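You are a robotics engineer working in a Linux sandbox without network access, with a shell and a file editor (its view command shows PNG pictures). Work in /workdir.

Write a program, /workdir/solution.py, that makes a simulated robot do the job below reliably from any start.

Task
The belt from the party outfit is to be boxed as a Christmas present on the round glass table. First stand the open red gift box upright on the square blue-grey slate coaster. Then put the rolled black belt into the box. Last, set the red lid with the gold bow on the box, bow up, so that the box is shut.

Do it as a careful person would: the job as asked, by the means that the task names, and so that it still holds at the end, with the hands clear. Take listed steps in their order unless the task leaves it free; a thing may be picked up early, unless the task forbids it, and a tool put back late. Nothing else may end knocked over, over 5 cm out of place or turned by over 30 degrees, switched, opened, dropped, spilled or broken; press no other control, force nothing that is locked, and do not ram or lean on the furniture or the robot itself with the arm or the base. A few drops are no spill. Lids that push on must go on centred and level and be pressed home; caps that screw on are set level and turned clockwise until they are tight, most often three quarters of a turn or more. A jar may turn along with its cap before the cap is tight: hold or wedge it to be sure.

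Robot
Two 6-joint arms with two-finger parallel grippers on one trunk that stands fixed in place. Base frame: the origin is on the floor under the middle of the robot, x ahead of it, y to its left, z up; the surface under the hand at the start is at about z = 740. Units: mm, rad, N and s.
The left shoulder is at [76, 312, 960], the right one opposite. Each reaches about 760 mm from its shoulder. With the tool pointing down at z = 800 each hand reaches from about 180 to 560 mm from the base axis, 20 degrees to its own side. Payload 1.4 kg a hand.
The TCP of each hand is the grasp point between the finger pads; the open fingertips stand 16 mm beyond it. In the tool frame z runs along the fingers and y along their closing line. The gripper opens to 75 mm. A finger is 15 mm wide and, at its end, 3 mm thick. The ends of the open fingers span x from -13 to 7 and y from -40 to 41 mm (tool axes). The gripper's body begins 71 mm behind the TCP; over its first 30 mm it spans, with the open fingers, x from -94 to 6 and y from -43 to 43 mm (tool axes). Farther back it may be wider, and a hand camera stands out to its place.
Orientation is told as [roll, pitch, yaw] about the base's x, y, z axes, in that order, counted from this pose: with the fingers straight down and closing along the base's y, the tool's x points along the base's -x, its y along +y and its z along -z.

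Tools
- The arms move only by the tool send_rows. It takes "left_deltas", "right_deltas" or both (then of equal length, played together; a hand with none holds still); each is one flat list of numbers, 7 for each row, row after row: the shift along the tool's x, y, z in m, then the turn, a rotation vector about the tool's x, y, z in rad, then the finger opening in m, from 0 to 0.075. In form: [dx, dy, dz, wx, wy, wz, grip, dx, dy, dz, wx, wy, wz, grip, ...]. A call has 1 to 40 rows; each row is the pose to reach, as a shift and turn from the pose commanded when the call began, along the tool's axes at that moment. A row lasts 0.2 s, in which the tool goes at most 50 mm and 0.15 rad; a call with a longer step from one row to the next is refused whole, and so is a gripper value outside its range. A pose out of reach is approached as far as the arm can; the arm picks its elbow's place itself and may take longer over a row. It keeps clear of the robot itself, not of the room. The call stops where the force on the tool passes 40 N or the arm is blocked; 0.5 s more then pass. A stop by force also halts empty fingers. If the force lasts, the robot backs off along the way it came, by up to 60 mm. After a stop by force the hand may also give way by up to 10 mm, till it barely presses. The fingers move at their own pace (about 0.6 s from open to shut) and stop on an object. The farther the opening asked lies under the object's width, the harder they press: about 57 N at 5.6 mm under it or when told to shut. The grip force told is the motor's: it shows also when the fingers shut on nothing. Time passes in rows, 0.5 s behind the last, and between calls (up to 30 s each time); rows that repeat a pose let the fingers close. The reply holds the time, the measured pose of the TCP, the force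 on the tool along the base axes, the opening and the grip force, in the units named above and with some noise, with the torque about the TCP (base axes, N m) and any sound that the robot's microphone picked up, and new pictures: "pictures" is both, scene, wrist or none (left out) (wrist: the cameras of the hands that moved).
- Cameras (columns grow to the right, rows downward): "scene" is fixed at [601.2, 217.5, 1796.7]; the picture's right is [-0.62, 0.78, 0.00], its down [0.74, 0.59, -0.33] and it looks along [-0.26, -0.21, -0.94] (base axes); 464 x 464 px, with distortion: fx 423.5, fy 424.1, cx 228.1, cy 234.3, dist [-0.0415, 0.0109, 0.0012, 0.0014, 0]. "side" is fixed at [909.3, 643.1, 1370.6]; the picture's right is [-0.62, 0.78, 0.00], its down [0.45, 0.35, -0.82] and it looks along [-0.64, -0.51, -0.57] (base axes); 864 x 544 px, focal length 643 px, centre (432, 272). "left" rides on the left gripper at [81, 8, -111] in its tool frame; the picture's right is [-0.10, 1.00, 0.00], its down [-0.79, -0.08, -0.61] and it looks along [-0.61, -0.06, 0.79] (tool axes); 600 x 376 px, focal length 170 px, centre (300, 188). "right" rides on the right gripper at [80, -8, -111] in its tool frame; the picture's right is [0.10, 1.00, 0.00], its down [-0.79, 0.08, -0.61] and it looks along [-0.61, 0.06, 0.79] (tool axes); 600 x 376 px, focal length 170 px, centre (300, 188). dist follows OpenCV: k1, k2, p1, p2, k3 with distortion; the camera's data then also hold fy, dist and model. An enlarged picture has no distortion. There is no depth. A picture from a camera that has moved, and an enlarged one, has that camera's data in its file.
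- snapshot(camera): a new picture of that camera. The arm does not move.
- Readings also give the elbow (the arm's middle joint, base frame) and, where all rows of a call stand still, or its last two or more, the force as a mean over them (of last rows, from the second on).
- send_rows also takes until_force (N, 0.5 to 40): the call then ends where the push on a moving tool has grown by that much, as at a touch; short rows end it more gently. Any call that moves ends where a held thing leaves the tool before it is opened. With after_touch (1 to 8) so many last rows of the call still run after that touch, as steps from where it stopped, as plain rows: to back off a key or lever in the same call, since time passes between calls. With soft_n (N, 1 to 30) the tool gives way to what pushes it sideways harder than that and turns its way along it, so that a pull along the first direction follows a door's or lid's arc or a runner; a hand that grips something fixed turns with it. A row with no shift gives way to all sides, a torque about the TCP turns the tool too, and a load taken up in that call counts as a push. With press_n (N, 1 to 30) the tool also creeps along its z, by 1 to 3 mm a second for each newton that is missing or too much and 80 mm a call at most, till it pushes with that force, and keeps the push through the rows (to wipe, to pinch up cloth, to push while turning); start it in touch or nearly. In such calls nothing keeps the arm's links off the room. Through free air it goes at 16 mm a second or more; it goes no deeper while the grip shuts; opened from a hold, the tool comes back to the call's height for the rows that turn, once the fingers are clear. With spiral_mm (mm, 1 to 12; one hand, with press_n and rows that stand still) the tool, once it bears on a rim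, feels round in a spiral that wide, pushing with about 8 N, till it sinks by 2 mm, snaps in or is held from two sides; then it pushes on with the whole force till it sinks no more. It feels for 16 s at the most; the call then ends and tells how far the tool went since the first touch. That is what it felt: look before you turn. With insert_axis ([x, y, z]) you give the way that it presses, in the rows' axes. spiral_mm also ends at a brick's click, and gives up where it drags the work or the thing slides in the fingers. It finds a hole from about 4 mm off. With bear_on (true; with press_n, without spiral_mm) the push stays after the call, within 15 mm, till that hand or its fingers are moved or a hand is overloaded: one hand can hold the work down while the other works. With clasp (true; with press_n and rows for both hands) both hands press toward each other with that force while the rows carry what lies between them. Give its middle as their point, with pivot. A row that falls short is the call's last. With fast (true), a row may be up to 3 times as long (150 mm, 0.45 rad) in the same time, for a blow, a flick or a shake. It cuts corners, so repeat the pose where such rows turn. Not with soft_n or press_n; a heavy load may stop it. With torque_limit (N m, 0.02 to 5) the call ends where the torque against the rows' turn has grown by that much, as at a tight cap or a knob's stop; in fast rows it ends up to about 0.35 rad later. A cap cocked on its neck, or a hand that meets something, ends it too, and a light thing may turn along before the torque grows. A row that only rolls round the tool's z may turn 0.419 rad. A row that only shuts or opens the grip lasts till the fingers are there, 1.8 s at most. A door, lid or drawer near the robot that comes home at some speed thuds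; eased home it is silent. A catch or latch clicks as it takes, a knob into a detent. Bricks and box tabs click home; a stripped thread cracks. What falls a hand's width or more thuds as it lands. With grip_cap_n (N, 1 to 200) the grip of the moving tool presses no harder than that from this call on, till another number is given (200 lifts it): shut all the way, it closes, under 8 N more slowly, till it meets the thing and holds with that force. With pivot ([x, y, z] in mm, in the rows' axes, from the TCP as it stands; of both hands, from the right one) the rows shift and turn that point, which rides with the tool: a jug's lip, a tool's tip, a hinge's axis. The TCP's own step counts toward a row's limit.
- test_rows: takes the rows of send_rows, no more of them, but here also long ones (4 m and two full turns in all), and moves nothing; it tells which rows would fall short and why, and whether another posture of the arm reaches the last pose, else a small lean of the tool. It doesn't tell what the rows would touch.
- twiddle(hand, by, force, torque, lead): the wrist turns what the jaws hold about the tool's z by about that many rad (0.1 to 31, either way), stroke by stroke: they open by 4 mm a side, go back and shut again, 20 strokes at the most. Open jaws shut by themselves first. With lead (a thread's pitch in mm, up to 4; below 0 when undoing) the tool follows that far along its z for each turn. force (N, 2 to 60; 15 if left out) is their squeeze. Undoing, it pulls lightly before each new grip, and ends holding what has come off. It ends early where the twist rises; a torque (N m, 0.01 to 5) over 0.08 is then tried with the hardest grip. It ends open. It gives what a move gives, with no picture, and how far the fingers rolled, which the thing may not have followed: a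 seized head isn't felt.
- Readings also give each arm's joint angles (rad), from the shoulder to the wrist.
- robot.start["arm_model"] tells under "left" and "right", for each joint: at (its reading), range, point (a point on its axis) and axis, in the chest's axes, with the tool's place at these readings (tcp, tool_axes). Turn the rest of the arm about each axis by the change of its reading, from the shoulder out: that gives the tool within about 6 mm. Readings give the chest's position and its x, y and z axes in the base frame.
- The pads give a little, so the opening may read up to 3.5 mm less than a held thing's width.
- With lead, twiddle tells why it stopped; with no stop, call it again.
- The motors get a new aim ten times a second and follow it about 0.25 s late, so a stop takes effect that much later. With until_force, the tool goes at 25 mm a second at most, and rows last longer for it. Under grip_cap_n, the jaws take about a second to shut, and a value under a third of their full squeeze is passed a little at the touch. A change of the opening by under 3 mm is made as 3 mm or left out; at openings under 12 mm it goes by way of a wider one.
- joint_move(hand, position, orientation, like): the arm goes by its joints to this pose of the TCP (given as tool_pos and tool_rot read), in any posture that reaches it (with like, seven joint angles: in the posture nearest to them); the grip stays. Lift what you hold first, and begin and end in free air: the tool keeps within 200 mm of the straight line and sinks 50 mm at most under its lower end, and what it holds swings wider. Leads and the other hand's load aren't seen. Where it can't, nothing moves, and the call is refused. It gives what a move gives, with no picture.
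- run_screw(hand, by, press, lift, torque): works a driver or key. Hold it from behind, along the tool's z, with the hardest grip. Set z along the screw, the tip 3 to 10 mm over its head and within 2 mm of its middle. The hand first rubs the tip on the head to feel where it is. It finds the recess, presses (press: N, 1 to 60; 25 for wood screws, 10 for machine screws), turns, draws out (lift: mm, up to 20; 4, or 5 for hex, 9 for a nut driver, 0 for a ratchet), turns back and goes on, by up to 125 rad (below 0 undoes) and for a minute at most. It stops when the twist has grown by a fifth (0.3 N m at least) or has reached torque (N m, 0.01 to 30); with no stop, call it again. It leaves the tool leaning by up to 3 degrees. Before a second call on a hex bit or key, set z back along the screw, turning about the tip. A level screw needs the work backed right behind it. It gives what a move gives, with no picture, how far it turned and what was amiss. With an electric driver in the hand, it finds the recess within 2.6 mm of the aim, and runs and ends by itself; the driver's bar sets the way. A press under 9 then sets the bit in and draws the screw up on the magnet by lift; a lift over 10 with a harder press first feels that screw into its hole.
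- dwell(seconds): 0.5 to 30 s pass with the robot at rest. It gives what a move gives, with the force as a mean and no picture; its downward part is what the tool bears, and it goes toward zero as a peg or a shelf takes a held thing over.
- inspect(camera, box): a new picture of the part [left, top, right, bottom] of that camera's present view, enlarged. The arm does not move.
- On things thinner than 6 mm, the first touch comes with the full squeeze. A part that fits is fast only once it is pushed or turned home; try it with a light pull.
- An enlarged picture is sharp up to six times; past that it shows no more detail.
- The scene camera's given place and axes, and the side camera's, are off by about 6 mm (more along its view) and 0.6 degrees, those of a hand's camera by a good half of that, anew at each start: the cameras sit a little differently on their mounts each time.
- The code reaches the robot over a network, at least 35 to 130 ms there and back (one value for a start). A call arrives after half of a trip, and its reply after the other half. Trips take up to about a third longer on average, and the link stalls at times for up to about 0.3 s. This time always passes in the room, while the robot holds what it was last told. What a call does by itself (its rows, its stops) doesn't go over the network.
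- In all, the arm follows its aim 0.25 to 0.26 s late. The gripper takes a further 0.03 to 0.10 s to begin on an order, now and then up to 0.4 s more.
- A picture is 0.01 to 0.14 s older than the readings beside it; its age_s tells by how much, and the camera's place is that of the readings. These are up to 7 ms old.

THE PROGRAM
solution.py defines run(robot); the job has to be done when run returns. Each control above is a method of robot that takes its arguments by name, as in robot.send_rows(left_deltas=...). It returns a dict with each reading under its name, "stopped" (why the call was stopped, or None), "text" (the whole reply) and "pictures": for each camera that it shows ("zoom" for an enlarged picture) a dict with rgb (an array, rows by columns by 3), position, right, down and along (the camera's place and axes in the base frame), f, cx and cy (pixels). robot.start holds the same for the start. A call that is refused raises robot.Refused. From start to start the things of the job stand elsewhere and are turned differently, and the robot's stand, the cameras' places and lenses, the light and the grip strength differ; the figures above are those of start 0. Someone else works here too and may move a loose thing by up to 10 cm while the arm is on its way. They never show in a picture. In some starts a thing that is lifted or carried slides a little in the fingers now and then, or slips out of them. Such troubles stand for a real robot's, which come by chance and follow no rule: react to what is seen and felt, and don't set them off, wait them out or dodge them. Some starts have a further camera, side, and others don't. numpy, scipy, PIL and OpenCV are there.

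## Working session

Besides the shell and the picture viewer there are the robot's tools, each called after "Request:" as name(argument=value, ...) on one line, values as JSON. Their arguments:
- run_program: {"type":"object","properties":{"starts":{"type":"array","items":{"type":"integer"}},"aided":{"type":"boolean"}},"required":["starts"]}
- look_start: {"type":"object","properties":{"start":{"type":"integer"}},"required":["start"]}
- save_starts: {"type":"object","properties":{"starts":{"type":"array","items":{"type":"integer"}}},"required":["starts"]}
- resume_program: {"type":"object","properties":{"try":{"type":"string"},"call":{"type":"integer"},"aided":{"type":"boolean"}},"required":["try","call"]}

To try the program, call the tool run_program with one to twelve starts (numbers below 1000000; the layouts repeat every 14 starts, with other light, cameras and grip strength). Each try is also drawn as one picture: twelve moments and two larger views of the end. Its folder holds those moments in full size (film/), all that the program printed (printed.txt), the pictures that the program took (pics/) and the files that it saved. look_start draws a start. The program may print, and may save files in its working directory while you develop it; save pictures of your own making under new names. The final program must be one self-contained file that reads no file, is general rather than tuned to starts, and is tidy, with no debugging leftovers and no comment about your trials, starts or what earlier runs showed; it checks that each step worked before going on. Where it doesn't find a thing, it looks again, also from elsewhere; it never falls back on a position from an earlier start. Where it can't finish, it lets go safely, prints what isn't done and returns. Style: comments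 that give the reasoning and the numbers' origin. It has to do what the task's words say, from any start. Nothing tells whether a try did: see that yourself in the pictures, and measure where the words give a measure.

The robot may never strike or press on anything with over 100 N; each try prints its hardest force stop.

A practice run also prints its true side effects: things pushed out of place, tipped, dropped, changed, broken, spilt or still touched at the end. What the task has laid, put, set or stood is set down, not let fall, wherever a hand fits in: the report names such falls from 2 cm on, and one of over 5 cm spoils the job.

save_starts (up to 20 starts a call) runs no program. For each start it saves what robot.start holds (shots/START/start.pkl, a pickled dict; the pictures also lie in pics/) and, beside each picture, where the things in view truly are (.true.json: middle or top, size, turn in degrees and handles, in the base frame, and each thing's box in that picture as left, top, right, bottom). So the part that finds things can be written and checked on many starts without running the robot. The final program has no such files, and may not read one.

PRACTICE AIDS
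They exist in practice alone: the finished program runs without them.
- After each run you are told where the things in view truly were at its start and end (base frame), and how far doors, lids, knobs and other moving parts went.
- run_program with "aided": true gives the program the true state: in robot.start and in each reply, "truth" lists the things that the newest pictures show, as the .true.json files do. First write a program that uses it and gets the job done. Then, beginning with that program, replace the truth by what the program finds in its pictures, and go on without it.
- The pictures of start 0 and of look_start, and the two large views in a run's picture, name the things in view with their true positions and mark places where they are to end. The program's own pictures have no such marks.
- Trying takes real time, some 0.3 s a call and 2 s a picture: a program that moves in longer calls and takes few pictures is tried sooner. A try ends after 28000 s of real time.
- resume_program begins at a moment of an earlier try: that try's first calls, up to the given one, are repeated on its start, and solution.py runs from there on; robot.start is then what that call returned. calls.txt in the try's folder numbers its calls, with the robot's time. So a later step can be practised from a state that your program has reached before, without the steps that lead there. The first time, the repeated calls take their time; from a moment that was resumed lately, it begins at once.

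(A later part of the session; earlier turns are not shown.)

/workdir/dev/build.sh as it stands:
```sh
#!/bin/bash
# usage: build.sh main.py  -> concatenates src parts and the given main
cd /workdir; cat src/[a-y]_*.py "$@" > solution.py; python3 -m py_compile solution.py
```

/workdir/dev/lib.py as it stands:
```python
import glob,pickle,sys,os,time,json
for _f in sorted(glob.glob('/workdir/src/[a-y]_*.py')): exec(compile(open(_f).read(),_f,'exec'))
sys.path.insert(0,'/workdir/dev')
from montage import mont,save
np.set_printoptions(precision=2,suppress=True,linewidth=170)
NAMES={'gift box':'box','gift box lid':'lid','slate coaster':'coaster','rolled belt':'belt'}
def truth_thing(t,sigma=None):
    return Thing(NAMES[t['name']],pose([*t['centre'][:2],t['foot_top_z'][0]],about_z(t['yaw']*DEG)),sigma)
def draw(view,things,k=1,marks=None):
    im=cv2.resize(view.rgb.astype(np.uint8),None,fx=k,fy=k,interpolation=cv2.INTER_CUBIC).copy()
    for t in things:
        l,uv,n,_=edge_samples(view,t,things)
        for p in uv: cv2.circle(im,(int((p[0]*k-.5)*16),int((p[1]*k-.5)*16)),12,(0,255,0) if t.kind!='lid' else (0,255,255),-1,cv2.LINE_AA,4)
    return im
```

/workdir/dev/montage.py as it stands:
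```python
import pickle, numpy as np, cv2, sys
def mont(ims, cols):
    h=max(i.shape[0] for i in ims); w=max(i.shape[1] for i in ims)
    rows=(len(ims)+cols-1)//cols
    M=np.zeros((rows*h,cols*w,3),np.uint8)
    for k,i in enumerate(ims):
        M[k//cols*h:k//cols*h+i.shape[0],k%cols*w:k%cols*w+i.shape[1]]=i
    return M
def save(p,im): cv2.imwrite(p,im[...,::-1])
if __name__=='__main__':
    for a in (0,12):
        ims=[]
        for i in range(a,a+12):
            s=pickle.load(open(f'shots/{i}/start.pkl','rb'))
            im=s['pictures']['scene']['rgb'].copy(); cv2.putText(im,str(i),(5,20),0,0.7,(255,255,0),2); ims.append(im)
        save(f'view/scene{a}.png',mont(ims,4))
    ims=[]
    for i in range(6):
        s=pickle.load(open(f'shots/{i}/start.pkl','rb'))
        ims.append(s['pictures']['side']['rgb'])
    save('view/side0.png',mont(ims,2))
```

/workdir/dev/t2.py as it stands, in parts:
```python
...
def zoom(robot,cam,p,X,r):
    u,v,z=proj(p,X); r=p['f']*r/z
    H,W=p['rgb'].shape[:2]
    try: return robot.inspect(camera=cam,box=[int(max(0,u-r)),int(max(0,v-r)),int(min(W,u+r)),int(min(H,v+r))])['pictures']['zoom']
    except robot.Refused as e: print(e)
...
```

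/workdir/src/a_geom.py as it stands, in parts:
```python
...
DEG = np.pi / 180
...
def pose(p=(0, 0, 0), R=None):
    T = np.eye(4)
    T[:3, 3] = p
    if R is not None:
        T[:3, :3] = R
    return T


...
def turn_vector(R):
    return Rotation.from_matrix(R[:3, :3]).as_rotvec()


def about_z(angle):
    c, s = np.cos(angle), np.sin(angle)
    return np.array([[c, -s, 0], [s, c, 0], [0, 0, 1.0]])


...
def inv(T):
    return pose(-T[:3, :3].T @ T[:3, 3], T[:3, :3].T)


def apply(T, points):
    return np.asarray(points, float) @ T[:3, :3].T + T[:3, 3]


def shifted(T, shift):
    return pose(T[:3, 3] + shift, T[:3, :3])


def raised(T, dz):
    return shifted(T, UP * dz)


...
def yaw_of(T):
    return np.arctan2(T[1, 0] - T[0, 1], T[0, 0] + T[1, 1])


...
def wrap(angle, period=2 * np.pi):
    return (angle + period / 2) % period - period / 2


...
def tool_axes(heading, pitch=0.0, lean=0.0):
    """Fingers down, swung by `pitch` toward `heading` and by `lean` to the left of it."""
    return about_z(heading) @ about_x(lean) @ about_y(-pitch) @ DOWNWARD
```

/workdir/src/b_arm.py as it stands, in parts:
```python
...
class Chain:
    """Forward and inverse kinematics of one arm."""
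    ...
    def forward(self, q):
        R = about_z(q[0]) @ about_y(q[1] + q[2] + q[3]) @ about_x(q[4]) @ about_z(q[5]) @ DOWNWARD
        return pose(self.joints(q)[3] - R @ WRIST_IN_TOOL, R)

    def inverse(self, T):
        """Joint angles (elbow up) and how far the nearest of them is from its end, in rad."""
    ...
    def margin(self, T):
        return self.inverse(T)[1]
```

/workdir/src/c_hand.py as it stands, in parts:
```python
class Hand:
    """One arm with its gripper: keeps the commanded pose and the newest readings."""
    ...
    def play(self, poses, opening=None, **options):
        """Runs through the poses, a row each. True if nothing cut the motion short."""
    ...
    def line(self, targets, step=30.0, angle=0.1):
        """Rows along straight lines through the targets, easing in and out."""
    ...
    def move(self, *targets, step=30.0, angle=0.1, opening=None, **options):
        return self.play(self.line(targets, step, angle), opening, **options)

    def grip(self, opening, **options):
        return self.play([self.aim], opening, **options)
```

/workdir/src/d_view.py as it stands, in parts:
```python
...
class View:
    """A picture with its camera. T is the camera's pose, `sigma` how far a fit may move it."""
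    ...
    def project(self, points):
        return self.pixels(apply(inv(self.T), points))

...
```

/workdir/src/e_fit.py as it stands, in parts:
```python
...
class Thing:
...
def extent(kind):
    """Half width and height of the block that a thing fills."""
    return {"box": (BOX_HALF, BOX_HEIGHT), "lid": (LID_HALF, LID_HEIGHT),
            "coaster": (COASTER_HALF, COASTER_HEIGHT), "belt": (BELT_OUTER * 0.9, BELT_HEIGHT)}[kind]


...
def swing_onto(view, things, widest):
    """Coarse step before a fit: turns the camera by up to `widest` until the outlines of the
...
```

View /workdir/view/z.png

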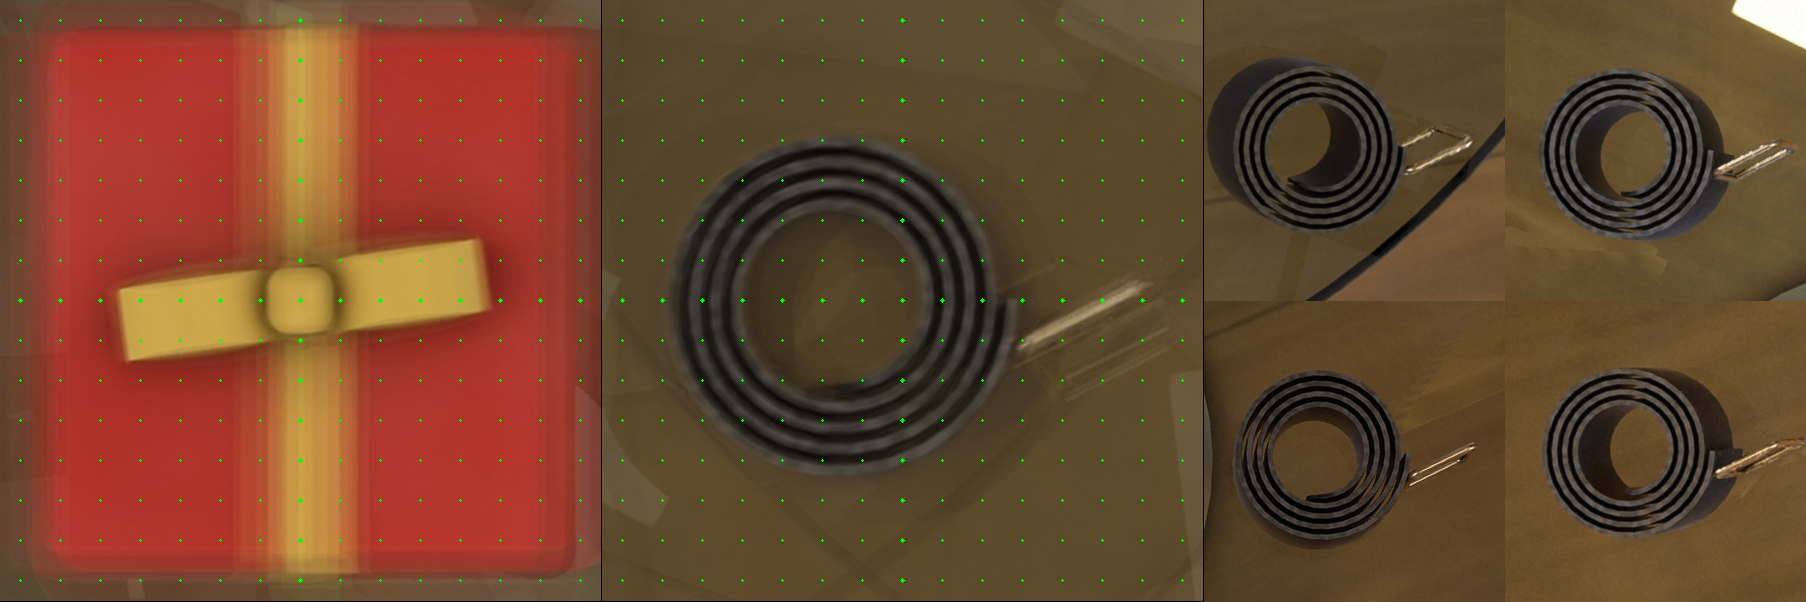

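```bash
cd /workdir; cat > dev/common.py <<'E'
import pickle
np.set_printoptions(precision=2,suppress=True,linewidth=170)
NAMES={'gift box':'box','gift box lid':'lid','slate coaster':'coaster','rolled belt':'belt'}
def truths(reply):
    return {NAMES[t['name']]:t for t in reply['truth'] if 'centre' in t and t['name'] in NAMES}
def tthing(t,sigma=None):
    return Thing(NAMES[t['name']],pose([*t['centre'][:2],t['foot_top_z'][0]],about_z(t['yaw']*DEG)),sigma)
def corners(T,half,height,low=0):
    return apply(T,[[x,y,z] for x in (-half,half) for y in (-half,half) for z in (low,height)])
def zoom_on(robot,cam,view,points,margin=6):
    uv=view.project(points); lo=np.maximum(uv.min(0)-margin,0); hi=np.minimum(uv.max(0)+margin,[view.wide,view.height])
    return robot.inspect(camera=cam,box=[int(lo[0]),int(lo[1]),int(hi[0]),int(hi[1])])['pictures']['zoom']
def localise(h,things,zoom=True):
    r=h.robot.snapshot(camera=h.name); p=r['pictures'][h.name]
    v=View(p); M=inv(h.read)@v.told; h.M=M
    E=getattr(h,'E',np.eye(4)); v.T=h.read@E@M; v.sigma=np.array([15,15,15,.1,.1,.1])
    swing_onto(v,things,8*DEG); fit([v],things,(12,8,5,3,2,1.5))
    if zoom:
        t=things[0]; z=View(zoom_on(h.robot,h.name,v,corners(t.T,*extent(t.kind)))); z.T=v.T; z.sigma=v.sigma
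        fit([z],things,(3,2,1)); v=z
    h.E=inv(h.read)@v.T@inv(M)
    print('  loc',h.name,h.E[:3,3],turn_vector(h.E)/DEG,[round(float(t.seen.get(v,-1)),2) for t in things])
def inhand(h,kind,guess):
    r=h.robot.snapshot(camera=h.name); v=View(r['pictures'][h.name]); v.T=h.M
    t=Thing(kind,guess,FREE); fit([v],[t],(15,10,6,4,2,1.5))
    z=View(zoom_on(h.robot,h.name,v,corners(t.T,*extent(kind)))); z.T=h.M; fit([z],[t],(3,2,1))
    d=inv(guess)@t.T
    print('  inhand change',d[:3,3],turn_vector(d)/DEG,round(float(t.seen.get(z,-1)),2),'w',h.width,h.squeeze, truths(r).get(kind))
    return t.T
def park(h):
    s=1 if h.name=='left' else -1
    h.move(pose([*h.aim[:2,3],985],tool_axes(0,0.1)),pose([180,s*390,1000],tool_axes(s*0.5,0.1)),step=45,angle=.14)
def dq(h): return (h.chain.inverse(h.aim)[0]-h.chain.inverse(h.read)[0])*1000
E
cat > dev/t3.py <<'E'
def run(robot):
    L,R=Hand(robot,'left'),Hand(robot,'right')
    park(L); park(R)
    h=R
    for trial,(skew,dx,dz) in enumerate([(0,0,0),(30,0,0),(0,20,0)]):
        lid=tthing(truths(robot.snapshot(camera='scene'))['lid'])
        d=lid.place-h.chain.base; rad=np.arctan2(d[1],d[0]); hd=rad+wrap(yaw_of(lid.T)+8*DEG-rad,np.pi)
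        bow=np.array([np.cos(hd),np.sin(hd),0])
        hd-=np.sign(hd-rad)*skew*DEG
        for pitch in np.arange(20,65,5)*DEG:
            A=tool_axes(hd,pitch); low=16*np.cos(pitch)+7*np.sin(pitch)
            G=pose(lid.place+[0,0,LID_HEIGHT+3+low+dz]-A[:,2]*[1,1,0]*8-dx*bow,A)
            if min(h.chain.margin(G),h.chain.margin(raised(G,70)))>0.03: break
        print('trial',trial,'pitch',pitch/DEG,'off',(hd-rad)/DEG)
        h.move(raised(G,max(70,0)),opening=60)
        localise(h,[lid])
        if trial==0:
            lid=tthing(truths(robot.snapshot(camera='scene'))['lid'])
        h.move(raised(G,25)@inv(h.E)); print('  dq',dq(h)); localise(h,[lid])
        T=G@inv(h.E); h.move(T,step=10); print('  dq',dq(h),h.read[:3,3]-T[:3,3])
        h.move(shifted(h.aim,T[:3,3]-h.read[:3,3])); print('  dq',dq(h),h.read[:3,3]-T[:3,3])
        guess=inv(h.read@h.E)@lid.T
        h.grip(0); print('  grip',h.width,h.squeeze,h.force)
        g=inhand(h,'lid',guess)
        sv=View(robot.start['pictures']['side']); zoom_on(robot,'side',sv,corners(lid.T,50,70,20))
        base=h.aim
        h.move(raised(base,40)); print('  dq',dq(h),h.force); g=inhand(h,'lid',g)
        h.move(shifted(base,[-50,30,40]),shifted(base,[-50,-30,60]),raised(base,30)); print('  dq',dq(h)); g=inhand(h,'lid',g)
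        h.move(raised(base,-10),until_force=4); print('  down',h.reply['stopped'],h.read[:3,3]-base[:3,3],h.force); g=inhand(h,'lid',g)
        h.grip(60); h.move(raised(h.aim,60)); park(h)
E
dev/build.sh dev/common.py dev/t3.py
```

```text
(no output)
```

Request:
run_program(starts=[0], aided=true)

```text
start 0: the program ran to its end; ended at 63 s after 78 calls; force stops 0; side effects: none; picture: runs/007_start0/film.png
truly, at the start (base frame, mm): gift box middle [577.0, 167.0, 788.0], turned -95.0 degrees; slate coaster middle [418.0, 142.0, 742.0], turned -42.0 degrees; rolled belt middle [326.0, -240.0, 759.0], turned -99.0 degrees; gift box top [577.0, 167.0, 744.0], turned -95.0 degrees; gift box lid middle [517.0, -132.0, 766.0], turned 68.0 degrees
truly, at the end (base frame, mm): gift box middle [577.0, 167.0, 788.0], turned -95.0 degrees; slate coaster middle [418.0, 142.0, 742.0], turned -42.0 degrees; rolled belt middle [326.0, -240.0, 759.0], turned -99.0 degrees; gift box top [577.0, 167.0, 744.0], turned -95.0 degrees; gift box lid middle [508.0, -142.0, 766.0], turned 34.0 degrees
11.3   -1.59  12.31] [ 6.7  2.8 -2.2]
  inhand change [ 8.25  5.94 -7.6 ] [ -6.25  -5.06 -14.79] 0.76 w 16.9 57.0 {'name': 'gift box lid', 'centre': [503.0, -141.0, 788.0], 'size': [139.0, 139.0, 52.0], 'yaw': 35.0, 'tilt': 2, 'foot_top_z': [758.0, 817.0]}
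  dq [  2.06  12.82 -12.59   8.3    4.93   8.82]
  inhand change [-0.02 -0.    0.  ] [-0.    0.03  0.03] 0.76 w 16.9 56.7 {'name': 'gift box lid', 'centre': [512.0, -141.0, 792.0], 'size': [139.0, 139.0, 52.0], 'yaw': 35.0, 'tilt': 1, 'foot_top_z': [765.0, 819.0]}
  down stopped in row 2 (right hand): the force on the tool changed by as much as was asked; the commanded pose now lies on the row's line, as far along as the tool got [ 2.35 -0.76  8.2 ] [ 7.3  2.2 -0.2]
  inhand change [0.08 0.09 0.  ] [ 0.15 -0.12  0.07] 0.76 w 16.9 57.5 {'name': 'gift box lid', 'centre': [514.0, -139.0, 766.0], 'size': [139.0, 139.0, 52.0], 'yaw': 35.0, 'tilt': 0, 'foot_top_z': [740.0, 793.0]}
trial 2 pitch 20.0 off 23.57910710866999
  loc right [ 8.85 -1.4   1.5 ] [-2.31  1.13  0.02] [0.83]
  dq [  4.65  29.99 -16.05   3.21   2.86  17.13]
  loc right [ 9.68 -4.29  0.84] [-2.32  1.12  0.11] [0.78]
  dq [  5.07  23.05 -10.86   0.69   0.06  17.7 ] [ 0.27 -1.66  7.37]
  dq [ 3.08 19.78 -4.87 -3.8   1.19 18.33] [ 0.37  0.94 -0.03]
  grip 17.2 57.0 [-2.3 -1.1  1.5]
  inhand change [ 0.09 -0.22  0.35] [ 0.05  0.15 -0.88] 0.74 w 17.2 57.0 {'name': 'gift box lid', 'centre': [515.0, -140.0, 766.0], 'size': [139.0, 139.0, 52.0], 'yaw': 34.0, 'tilt': 0, 'foot_top_z': [740.0, 792.0]}
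  dq [  1.11 -13.44  -9.72  -2.     5.7   21.74] [ 6.6  1.7 -2.3]
  inhand change [ 0.03 -0.03 -0.01] [ 0.01 -0.03 -0.05] 0.74 w 17.2 56.4 {'name': 'gift box lid', 'centre': [507.0, -142.0, 790.0], 'size': [139.0, 139.0, 52.0], 'yaw': 34.0, 'tilt': 2, 'foot_top_z': [761.0, 820.0]}
  dq [ -1.43  27.63 -36.2   16.93  11.13  21.05]
  inhand change [ 0.01 -0.    0.  ] [-0.02  0.   -0.1 ] 0.74 w 17.2 56.1 {'name': 'gift box lid', 'centre': [510.0, -142.0, 792.0], 'size': [139.0, 139.0, 52.0], 'yaw': 34.0, 'tilt': 1, 'foot_top_z': [765.0, 819.0]}
  down stopped in row 1 (right hand): the force on the tool changed by as much as was asked; the commanded pose now lies on the row's line, as far along as the tool got [-4.96 -2.82 21.54] [ 0.4  0.  -0.2]
  inhand change [ 0.   -0.03  0.01] [-0.01  0.01 -0.06] 0.74 w 17.2 56.8 {'name': 'gift box lid', 'centre': [508.0, -142.0, 780.0], 'size': [139.0, 139.0, 52.0], 'yaw': 34.0, 'tilt': 1, 'foot_top_z': [752.0, 808.0]}
```

```bash
cd /workdir; sed -e "s/{'name.*'centre'://; s/'size': [^]]*\],//; s/stopped in row.*got/STOP/" runs/007_start0/printed.txt | head -28; python3 - <<'E'
import glob,cv2,sys; sys.path.insert(0,'dev')
from montage import *
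fs=[f for f in sorted(glob.glob('runs/007_start0/pics/*zoom.png'))]
ims=[cv2.imread(f)[...,::-1] for f in fs]
side=[cv2.resize(i,(600,378)) for i in ims if i.shape[1]==864]; hand=[i for i in ims if i.shape[1]==600]
save('view/z.png',mont(side+[hand[2],hand[8],hand[14]],3))
E
```

```text
trial 0 pitch 20.0 off 55.80883849643586
  loc right [11.06 -0.29 -0.21] [-2.34 -0.5   0.81] [0.87]
  dq [ 0.85 11.21  4.27 -3.3  -2.96 -2.69]
  loc right [12.03 -0.33 -0.12] [-2.43 -0.42  0.66] [0.82]
  dq [  1.35   7.73  18.34 -14.93  -4.6   -5.86] [3.65 1.31 8.17]
  dq [  0.2    2.74  15.31 -17.27  -4.17  -5.87] [-2.25 -0.29 -3.33]
  grip 16.8 56.7 [4.8 1.3 0.8]
  inhand change [-0.3   0.83  1.5 ] [0.37 0.3  0.09] 0.74 w 16.8 56.7  [517.0, -132.0, 766.0],  'yaw': 68.0, 'tilt': 0, 'foot_top_z': [740.0, 792.0]}
  dq [  1.06  -9.64 -17.21   4.77  -3.52  -2.67] [-4.8 -1.1 -3.2]
  inhand change [ 0.03  0.02 -0.01] [ 0.03 -0.03 -0.01] 0.75 w 16.8 57.3  [510.0, -135.0, 794.0],  'yaw': 68.0, 'tilt': 2, 'foot_top_z': [765.0, 823.0]}
  dq [  6.54  12.49 -16.73  13.28  -0.14  -9.67]
  inhand change [-0.02  0.02 -0.01] [ 0.04  0.03 -0.03] 0.75 w 16.8 56.6  [516.0, -136.0, 795.0],  'yaw': 68.0, 'tilt': 0, 'foot_top_z': [768.0, 821.0]}
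  down STOP [ 0.41 -1.98  4.34] [-3.  -1.1  0.8]
  inhand change [ 0.04  0.09 -0.02] [ 0.12 -0.06  0.02] 0.75 w 16.8 57.0  [515.0, -135.0, 767.0],  'yaw': 68.0, 'tilt': 1, 'foot_top_z': [740.0, 794.0]}
trial 1 pitch 20.0 off 26.060372134169107
  loc right [ 8.94 -1.3   2.05] [-2.35  1.06 -0.05] [0.85]
  dq [ 2.25 17.24  1.84 -0.1  -2.5   8.76]
  loc right [ 9.95 -3.97  1.24] [-2.27  1.02  0.05] [0.85]
  dq [ 2.04 22.13 -9.61  2.32 -3.23  9.96] [0.62 0.17 7.8 ]
  dq [ 2.93 18.49 -3.42 -0.35 -3.54  9.12] [ 1.12 -0.03 -0.1 ]
  grip 16.9 57.1 [-1.8 -1.5  2.3]
  inhand change [-12.62  -3.73   7.95] [  7.22   3.09 -18.21] 0.13 w 16.9 57.1  [513.0, -138.0, 766.0],  'yaw': 35.0, 'tilt': 0, 'foot_top_z': [740.0, 792.0]}
  dq [  2.24  -9.5  -26.02  11.3   -1.59  12.31] [ 6.7  2.8 -2.2]
  inhand change [ 8.25  5.94 -7.6 ] [ -6.25  -5.06 -14.79] 0.76 w 16.9 57.0  [503.0, -141.0, 788.0],  'yaw': 35.0, 'tilt': 2, 'foot_top_z': [758.0, 817.0]}
  dq [  2.06  12.82 -12.59   8.3    4.93   8.82]
  inhand change [-0.02 -0.    0.  ] [-0.    0.03  0.03] 0.76 w 16.9 56.7  [512.0, -141.0, 792.0],  'yaw': 35.0, 'tilt': 1, 'foot_top_z': [765.0, 819.0]}
  down STOP [ 2.35 -0.76  8.2 ] [ 7.3  2.2 -0.2]
  inhand change [0.08 0.09 0.  ] [ 0.15 -0.12  0.07] 0.76 w 16.9 57.5  [514.0, -139.0, 766.0],  'yaw': 35.0, 'tilt': 0, 'foot_top_z': [740.0, 793.0]}
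```

View /workdir/view/z.png

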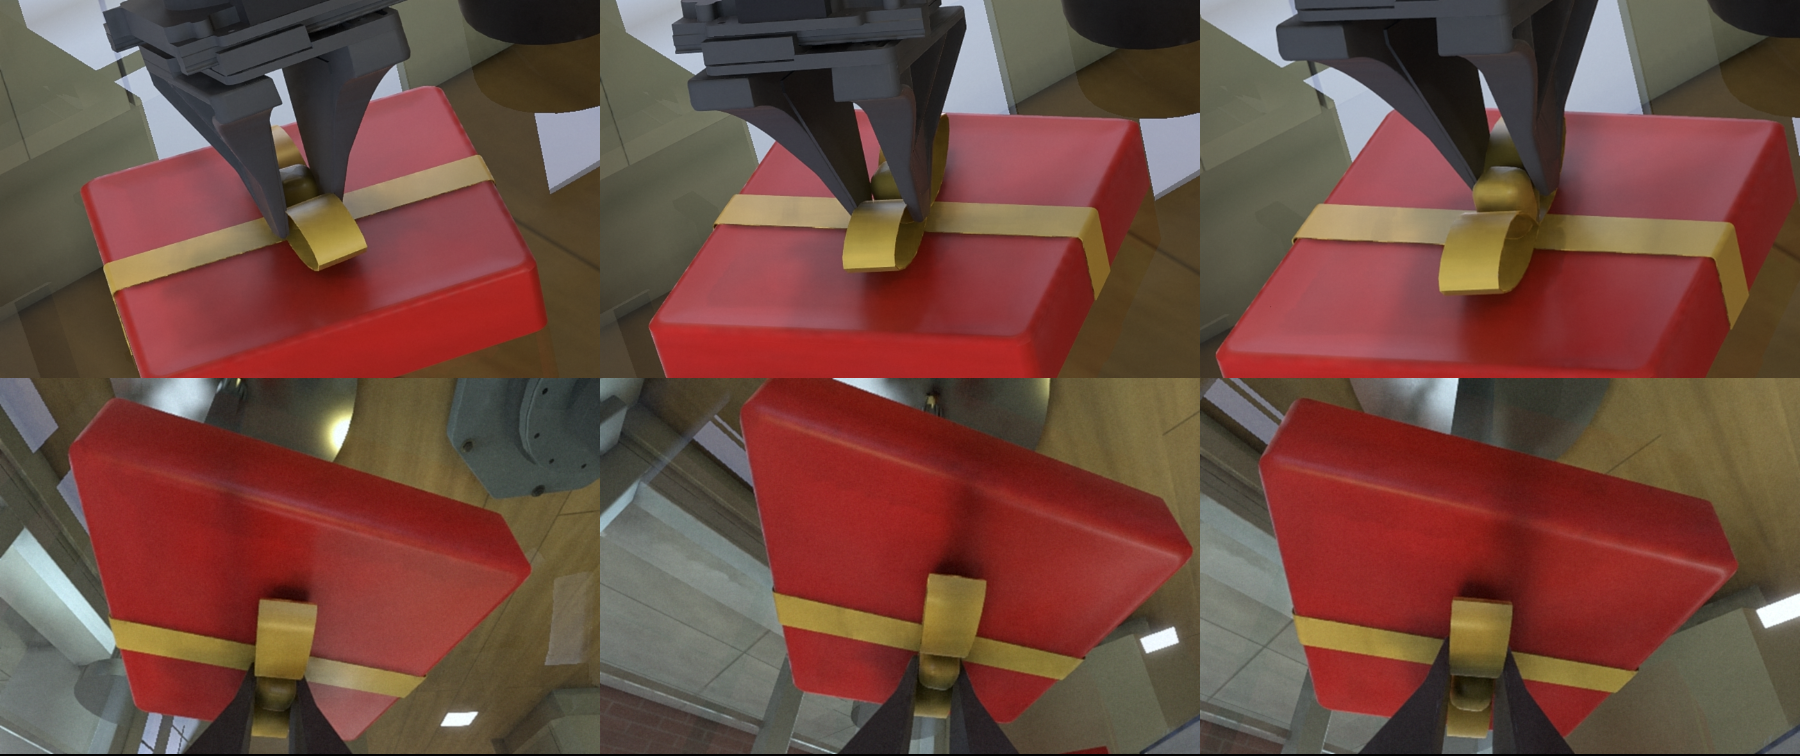

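```bash
cd /workdir; cat > dev/t4.py <<'E'
def run(robot):
    L,R=Hand(robot,'left'),Hand(robot,'right')
    park(L); park(R); h=R; log=[]
    rng=np.random.default_rng(1)
    h.move(pose([420,60,930],tool_axes(45*DEG,30*DEG)))
    q0=h.chain.inverse(h.aim)[0]
    seq=list(range(0,40,3))+list(range(40,-40,-3))+list(range(-40,10,3))
    for k in seq:
        q=q0+k/1000*np.array([.5,1,-1,1,1,1])
        h.play([h.chain.forward(q)]); log.append((q,h.chain.inverse(h.read)[0],h.q,h.force))
    robot.dwell(seconds=3); h.play([h.aim]); log.append((q,h.chain.inverse(h.read)[0],h.q,h.force))
    pickle.dump(log,open('log.pkl','wb'))
E
dev/build.sh dev/common.py dev/t4.py
```

```text
(no output)
```

Request:
run_program(starts=[0,2,3])

```text
start 0: the program ran to its end; ended at 62 s after 63 calls; force stops 0; side effects: none; picture: runs/008_start0/film.png
truly, at the start (base frame, mm): gift box middle [577.0, 167.0, 788.0], turned -95.0 degrees; slate coaster middle [418.0, 142.0, 742.0], turned -42.0 degrees; rolled belt middle [326.0, -240.0, 759.0], turned -99.0 degrees; gift box top [577.0, 167.0, 744.0], turned -95.0 degrees; gift box lid middle [517.0, -132.0, 766.0], turned 68.0 degrees
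truly, at the end (base frame, mm): gift box middle [577.0, 167.0, 788.0], turned -95.0 degrees; slate coaster middle [418.0, 142.0, 742.0], turned -42.0 degrees; rolled belt middle [326.0, -240.0, 759.0], turned -99.0 degrees; gift box top [577.0, 167.0, 744.0], turned -95.0 degrees; gift box lid middle [517.0, -132.0, 766.0], turned 68.0 degrees

start 2: the program ran to its end; ended at 63 s after 63 calls; force stops 0; side effects: none; picture: runs/008_start2/film.png
truly, at the start (base frame, mm): gift box middle [580.0, 236.0, 788.0], turned 127.0 degrees; slate coaster middle [463.0, 52.0, 742.0], turned 61.0 degrees; rolled belt middle [467.0, -235.0, 759.0], turned -113.0 degrees; gift box top [580.0, 236.0, 744.0], turned 127.0 degrees; gift box lid middle [701.0, -30.0, 766.0], turned -139.0 degrees
truly, at the end (base frame, mm): gift box middle [580.0, 236.0, 788.0], turned 127.0 degrees; slate coaster middle [463.0, 52.0, 742.0], turned 61.0 degrees; rolled belt middle [467.0, -235.0, 759.0], turned -113.0 degrees; gift box top [580.0, 236.0, 744.0], turned 127.0 degrees; gift box lid middle [701.0, -30.0, 766.0], turned -139.0 degrees

start 3: the program ran to its end; ended at 58 s after 63 calls; force stops 0; side effects: none; picture: runs/008_start3/film.png
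truly, at the start (base frame, mm): gift box middle [456.0, 216.0, 788.0], turned 112.0 degrees; slate coaster middle [301.0, -16.0, 742.0], turned 33.0 degrees; rolled belt middle [416.0, -244.0, 759.0], turned 72.0 degrees; gift box top [456.0, 216.0, 744.0], turned 112.0 degrees; gift box lid middle [641.0, -91.0, 766.0], turned 110.0 degrees
truly, at the end (base frame, mm): gift box middle [456.0, 216.0, 788.0], turned 112.0 degrees; slate coaster middle [301.0, -16.0, 742.0], turned 33.0 degrees; rolled belt middle [416.0, -244.0, 759.0], turned 72.0 degrees; gift box top [456.0, 216.0, 744.0], turned 112.0 degrees; gift box lid middle [641.0, -91.0, 766.0], turned 110.0 degrees
```

```bash
cd /workdir; python3 -c "import matplotlib" ; cat > dev/p1.py <<'E'
import pickle,numpy as np,cv2
im=np.full((3*280,6*280,3),255,np.uint8)
for r,s in enumerate((0,2,3)):
    log=pickle.load(open(f'runs/008_start{s}/log.pkl','rb'))
    c=np.array([l[0] for l in log]); m=np.array([l[1] for l in log])
    for j in range(6):
        x=(c[:,j]-c[0,j])*1000; y=(m[:,j]-c[0,j])*1000
        o=np.array([j*280+140,r*280+140]); k=2.6
        P=np.c_[x*k,-y*k]+o
        cv2.line(im,tuple(o+[-130,130]),tuple(o+[130,-130]),(200,200,200))
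        cv2.polylines(im,[P.astype(np.int32)],False,(255,0,0),1)
        for p in P: cv2.circle(im,tuple(p.astype(int)),2,(0,0,255),-1)
        e=x-y; d=np.sign(np.diff(x,prepend=0))*np.abs(np.diff(y,prepend=y[0]))
        print(s,j,'up %.1f±%.1f'%(e[d>.8].mean(),e[d>.8].std()),'down %.1f±%.1f'%(e[d<-.8].mean(),e[d<-.8].std()),'creep %.1f'%(y[-1]-y[-2]))
cv2.imwrite('view/z.png',im)
E
python3 dev/p1.py
```

```text
0 0 up 2.3±2.1 down -2.4±2.5 creep 0.2
0 1 up 11.5±7.4 down -13.5±7.7 creep 2.4
0 2 up 7.1±3.8 down -6.1±6.0 creep -3.8
0 3 up 0.7±4.3 down -6.3±2.8 creep 3.3
0 4 up 5.1±3.1 down -4.7±3.3 creep -0.1
0 5 up 3.6±2.3 down -3.7±2.4 creep -0.1
2 0 up 2.4±1.7 down -1.5±2.3 creep 0.3
2 1 up 11.1±3.9 down -11.9±6.7 creep 0.0
2 2 up 5.5±4.5 down -7.7±3.6 creep -0.0
2 3 up 1.7±3.2 down -6.2±4.2 creep 0.0
2 4 up 3.0±2.7 down -4.3±2.4 creep -0.2
2 5 up 2.6±2.7 down -2.9±2.1 creep -0.3
3 0 up 2.4±1.5 down -1.9±2.7 creep -0.0
3 1 up 9.2±5.7 down -12.3±9.5 creep 0.6
3 2 up 6.9±5.4 down -4.4±4.8 creep -1.4
3 3 up 1.3±4.3 down -4.2±4.5 creep 0.8
3 4 up 4.3±2.9 down -4.4±2.5 creep 0.0
3 5 up 4.0±2.5 down -5.8±2.3 creep 0.0Traceback (most recent call last):
  File "<string>", line 1, in <module>
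    import matplotlib
ModuleNotFoundError: No module named 'matplotlib'
```

View /workdir/view/z.png

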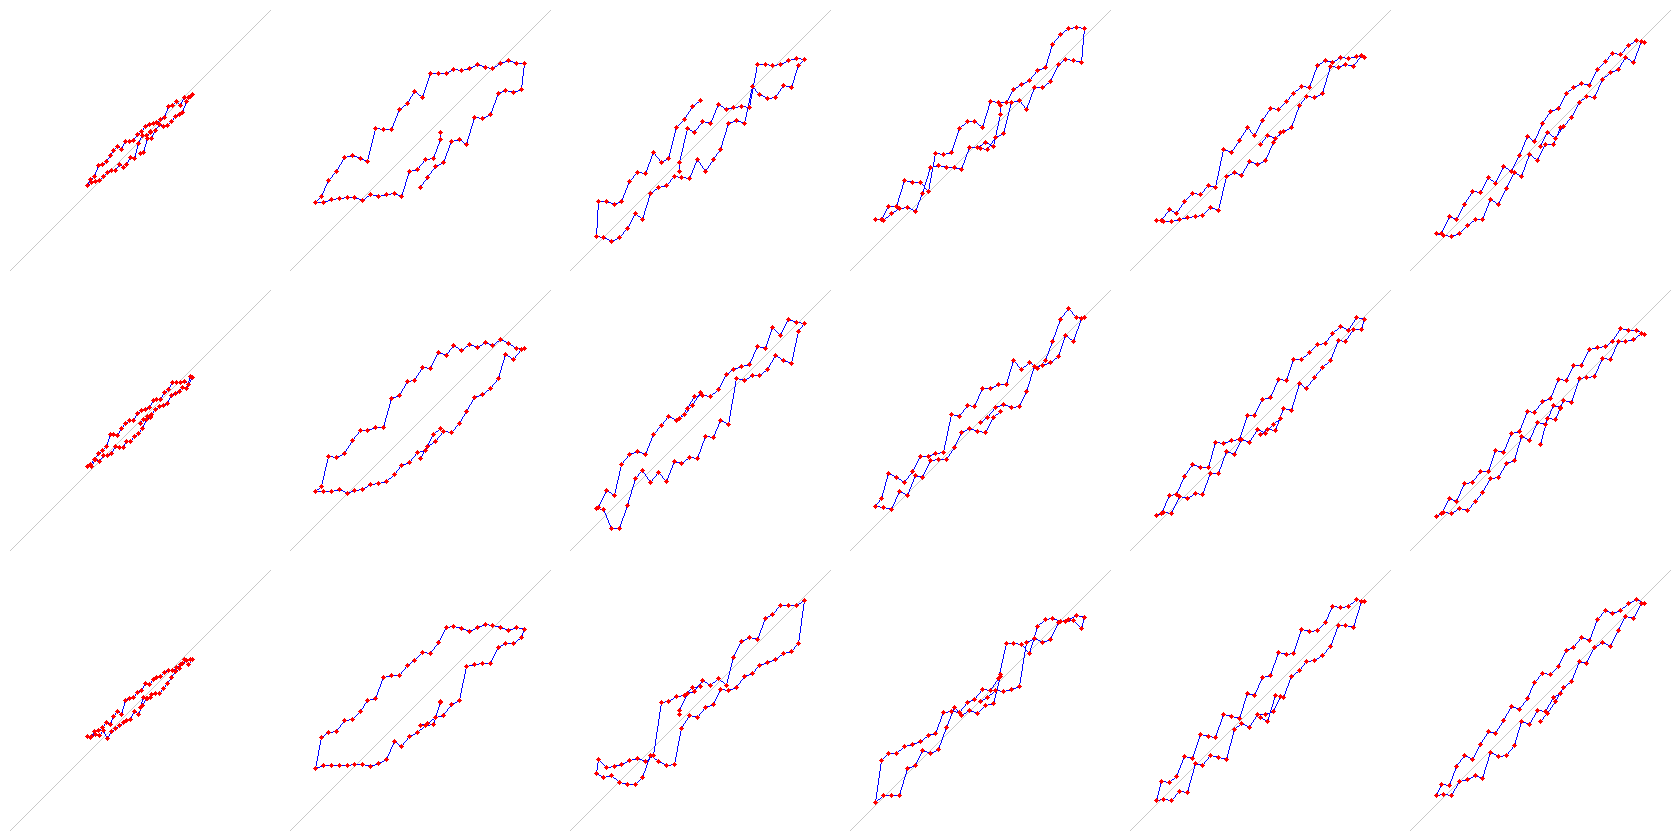

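```bash
cd /workdir; cat > dev/p2.py <<'E'
exec(open('/workdir/dev/lib.py').read())
s=pickle.load(open('shots/0/start.pkl','rb')); ch=Chain('right',s)
log=pickle.load(open(f'runs/008_start3/log.pkl','rb'))
np.set_printoptions(precision=1)
c0=log[0][0]; print(c0)
for k in range(0,44):
    c,m,q,f=log[k]; 
    print(round((c[1]-c0[1])*1000),(q-c0)*1000,((m-q)*1000)[1:4], ch.forward(m)[:3,3]-ch.forward(log[max(k-1,0)][1])[:3,3])
E
python3 dev/p2.py
```

```text
[ 0.8  0.6 -0.3 -0.8 -0.  -0. ]
0 [-1.7 -9.8  4.   0.8 -9.1 -8.7] [ 0.1  1.  -1.5] [0. 0. 0.]
3 [-0.7 -7.8  2.   2.8 -9.1 -4.7] [-1.4  2.7 -1.7] [-1.3  0.8 -0.3]
6 [-0.7 -6.8 -0.   3.8  1.9  0.3] [ 0.   1.8 -0.2] [-0.8  0.9 -0.4]
9 [ 1.3 -4.8 -0.   3.8  1.9  5.3] [-1.3  1.5 -0.6] [-0.2  0.4 -0.2]
12 [ 1.3 -0.8 -1.   5.8  8.9  7.3] [-0.9  0.4 -1.8] [-0.9  1.2 -1.5]
15 [ 1.3  0.2 -3.   5.8 10.9 14.3] [-0.6  2.  -0.7] [-0.3 -0.  -0.6]
18 [  5.3  13.2 -21.   21.8  13.9  14.3] [-0.4 -0.2  0.3] [-0.7  1.5 -1.1]
21 [  6.3  14.2 -26.   23.8  13.9  21.3] [-0.4  2.4 -0.2] [-0.4  0.7  0.2]
24 [  8.3  14.2 -26.   23.8  15.9  21.3] [-0.2  3.7 -1.6] [-0.9  0.9 -0.4]
27 [ 10.3  14.2 -26.   23.8  18.9  21.3] [-0.1  2.6 -0.7] [-1.3  1.3  0.2]
30 [ 12.3  21.2 -26.   30.8  27.9  26.3] [-1.   1.3 -1.1] [-2.2  0.2 -3. ]
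33 [ 13.3  23.2 -27.   31.8  27.9  33.3] [-1.4  1.4 -1.7] [-0.4  0.5 -0.5]
36 [ 15.3  23.2 -27.   31.8  27.9  31.3] [-1.4  1.  -1.3] [-0.4  0.4  0.1]
39 [ 15.3  26.2 -29.   31.8  36.9  37.3] [-2.3  6.  -4.1] [-1.3  1.  -1.8]
40 [ 15.3  28.2 -31.   31.8  36.9  37.3] [-1.2  2.7  0.1] [ 0.2  0.1 -0.1]
37 [ 13.3  28.2 -31.   31.8  36.9  38.3] [-0.3  1.2  0.8] [ 0.7 -0.4 -0. ]
34 [ 15.3  26.2 -31.   31.8  36.9  37.3] [ 0.4  2.  -0.8] [-0.2  0.5  0.5]
31 [ 13.3  28.2 -31.   28.8  34.9  33.3] [-0.3 -0.7  1.5] [ 1.2 -0.1  0.3]
28 [ 12.3  28.2 -31.   30.8  34.9  33.3] [ 0.4 -1.4  0.5] [ 0.2 -0.3 -0.2]
25 [ 12.3  28.2 -31.   28.8  27.9  33.3] [ 0.7 -1.5  2.1] [ 1.3 -1.1 -0.1]
22 [ 10.3  28.2 -31.   28.8  27.9  31.3] [-0.5  1.2 -0.5] [ 0.3 -0.3 -0.1]
19 [ 10.3  26.2 -24.   19.8  25.9  23.3] [ 0.3  2.7 -1.9] [ 0.3  0.2 -1.4]
16 [  8.3  26.2 -24.   19.8  25.9  24.3] [1.4 0.3 1.4] [ 0.3 -0.6  0. ]
13 [  8.3  26.2 -24.   19.8  17.9  19.3] [ 2.  -1.1  1.9] [ 1.3 -1.   0.1]
10 [  8.3  26.2 -24.   19.8  17.9  19.3] [ 1.6 -0.8  2.1] [ 0.3 -0.4  0.1]
7 [  5.3  23.2 -14.    9.8  17.9  14.3] [-1.1  3.2 -1.3] [ 0.3 -0.5 -0.8]
4 [ 6.3 20.2 -8.   3.8  8.9 10.3] [-2.3  2.1 -0.1] [ 0.8 -0.7  0.8]
1 [ 3.3 20.2 -8.   3.8 10.9 10.3] [-2.   1.3  0.4] [ 1.1 -1.   0.1]
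-2 [ 3.3 16.2 -3.   0.8  1.9  7.3] [-1.   0.1 -0.5] [ 1.1 -1.   0.5]
-5 [ 1.3 13.2 -1.  -1.2  1.9  0.3] [ 0.1 -0.6  0.1] [ 0.5 -0.4  0.6]
-8 [-0.7 11.2  2.  -3.2 -7.1 -2.7] [-2.   2.  -1.5] [ 0.7 -1.3  0.4]
-11 [-0.7 11.2  2.  -3.2 -5.1 -1.7] [-1.6  1.5 -1.3] [ 0.4 -0.3  0. ]
-14 [-5.7 11.2  2.  -3.2 -5.1 -6.7] [-2.6  2.6 -1.4] [ 1.4 -1.7  0.1]
-17 [ -5.7   0.2   9.  -13.2 -14.1 -11.7] [ 0.3 -0.   0.5] [1.3 0.2 3.2]
-20 [ -7.7   0.2   9.  -13.2 -14.1 -11.7] [-0.3  1.3 -0.3] [ 0.6 -0.8 -0.1]
-23 [ -8.7  -2.8   9.  -13.2 -14.1 -16.7] [-1.7  4.1 -2.7] [ 0.8 -0.8  1.4]
-26 [ -8.7  -6.8  13.  -15.2 -22.1 -22.7] [-0.7  1.6 -2. ] [ 0.7 -0.7  1.1]
-29 [-10.7  -6.8  13.  -15.2 -22.1 -22.7] [-0.9  2.4 -2.6] [ 0.5 -0.6 -0.1]
-32 [-12.7 -11.8  16.  -20.2 -29.1 -25.7] [-0.4  1.9 -0.4] [ 1.3 -1.1  1.6]
-35 [-12.7 -13.8  18.  -20.2 -31.1 -32.7] [ 1.1  0.6 -0.4] [ 0.1 -0.3  0. ]
-38 [-14.7 -11.8  20.  -20.2 -31.1 -30.7] [-2.7  1.9 -2.9] [ 0.7 -1.   0. ]
-40 [-14.7 -25.8  35.  -37.2 -38.1 -36.7] [-0.6  3.3 -2.1] [ 0.6 -0.6  1.7]
-37 [-14.7 -25.8  35.  -36.2 -36.1 -36.7] [ 0.8  1.3 -0.4] [-0.2  0.  -0.2]
-34 [-14.7 -25.8  35.  -36.2 -38.1 -36.7] [ 0.7  1.3 -0.4] [-0.2  0.2 -0. ]
```

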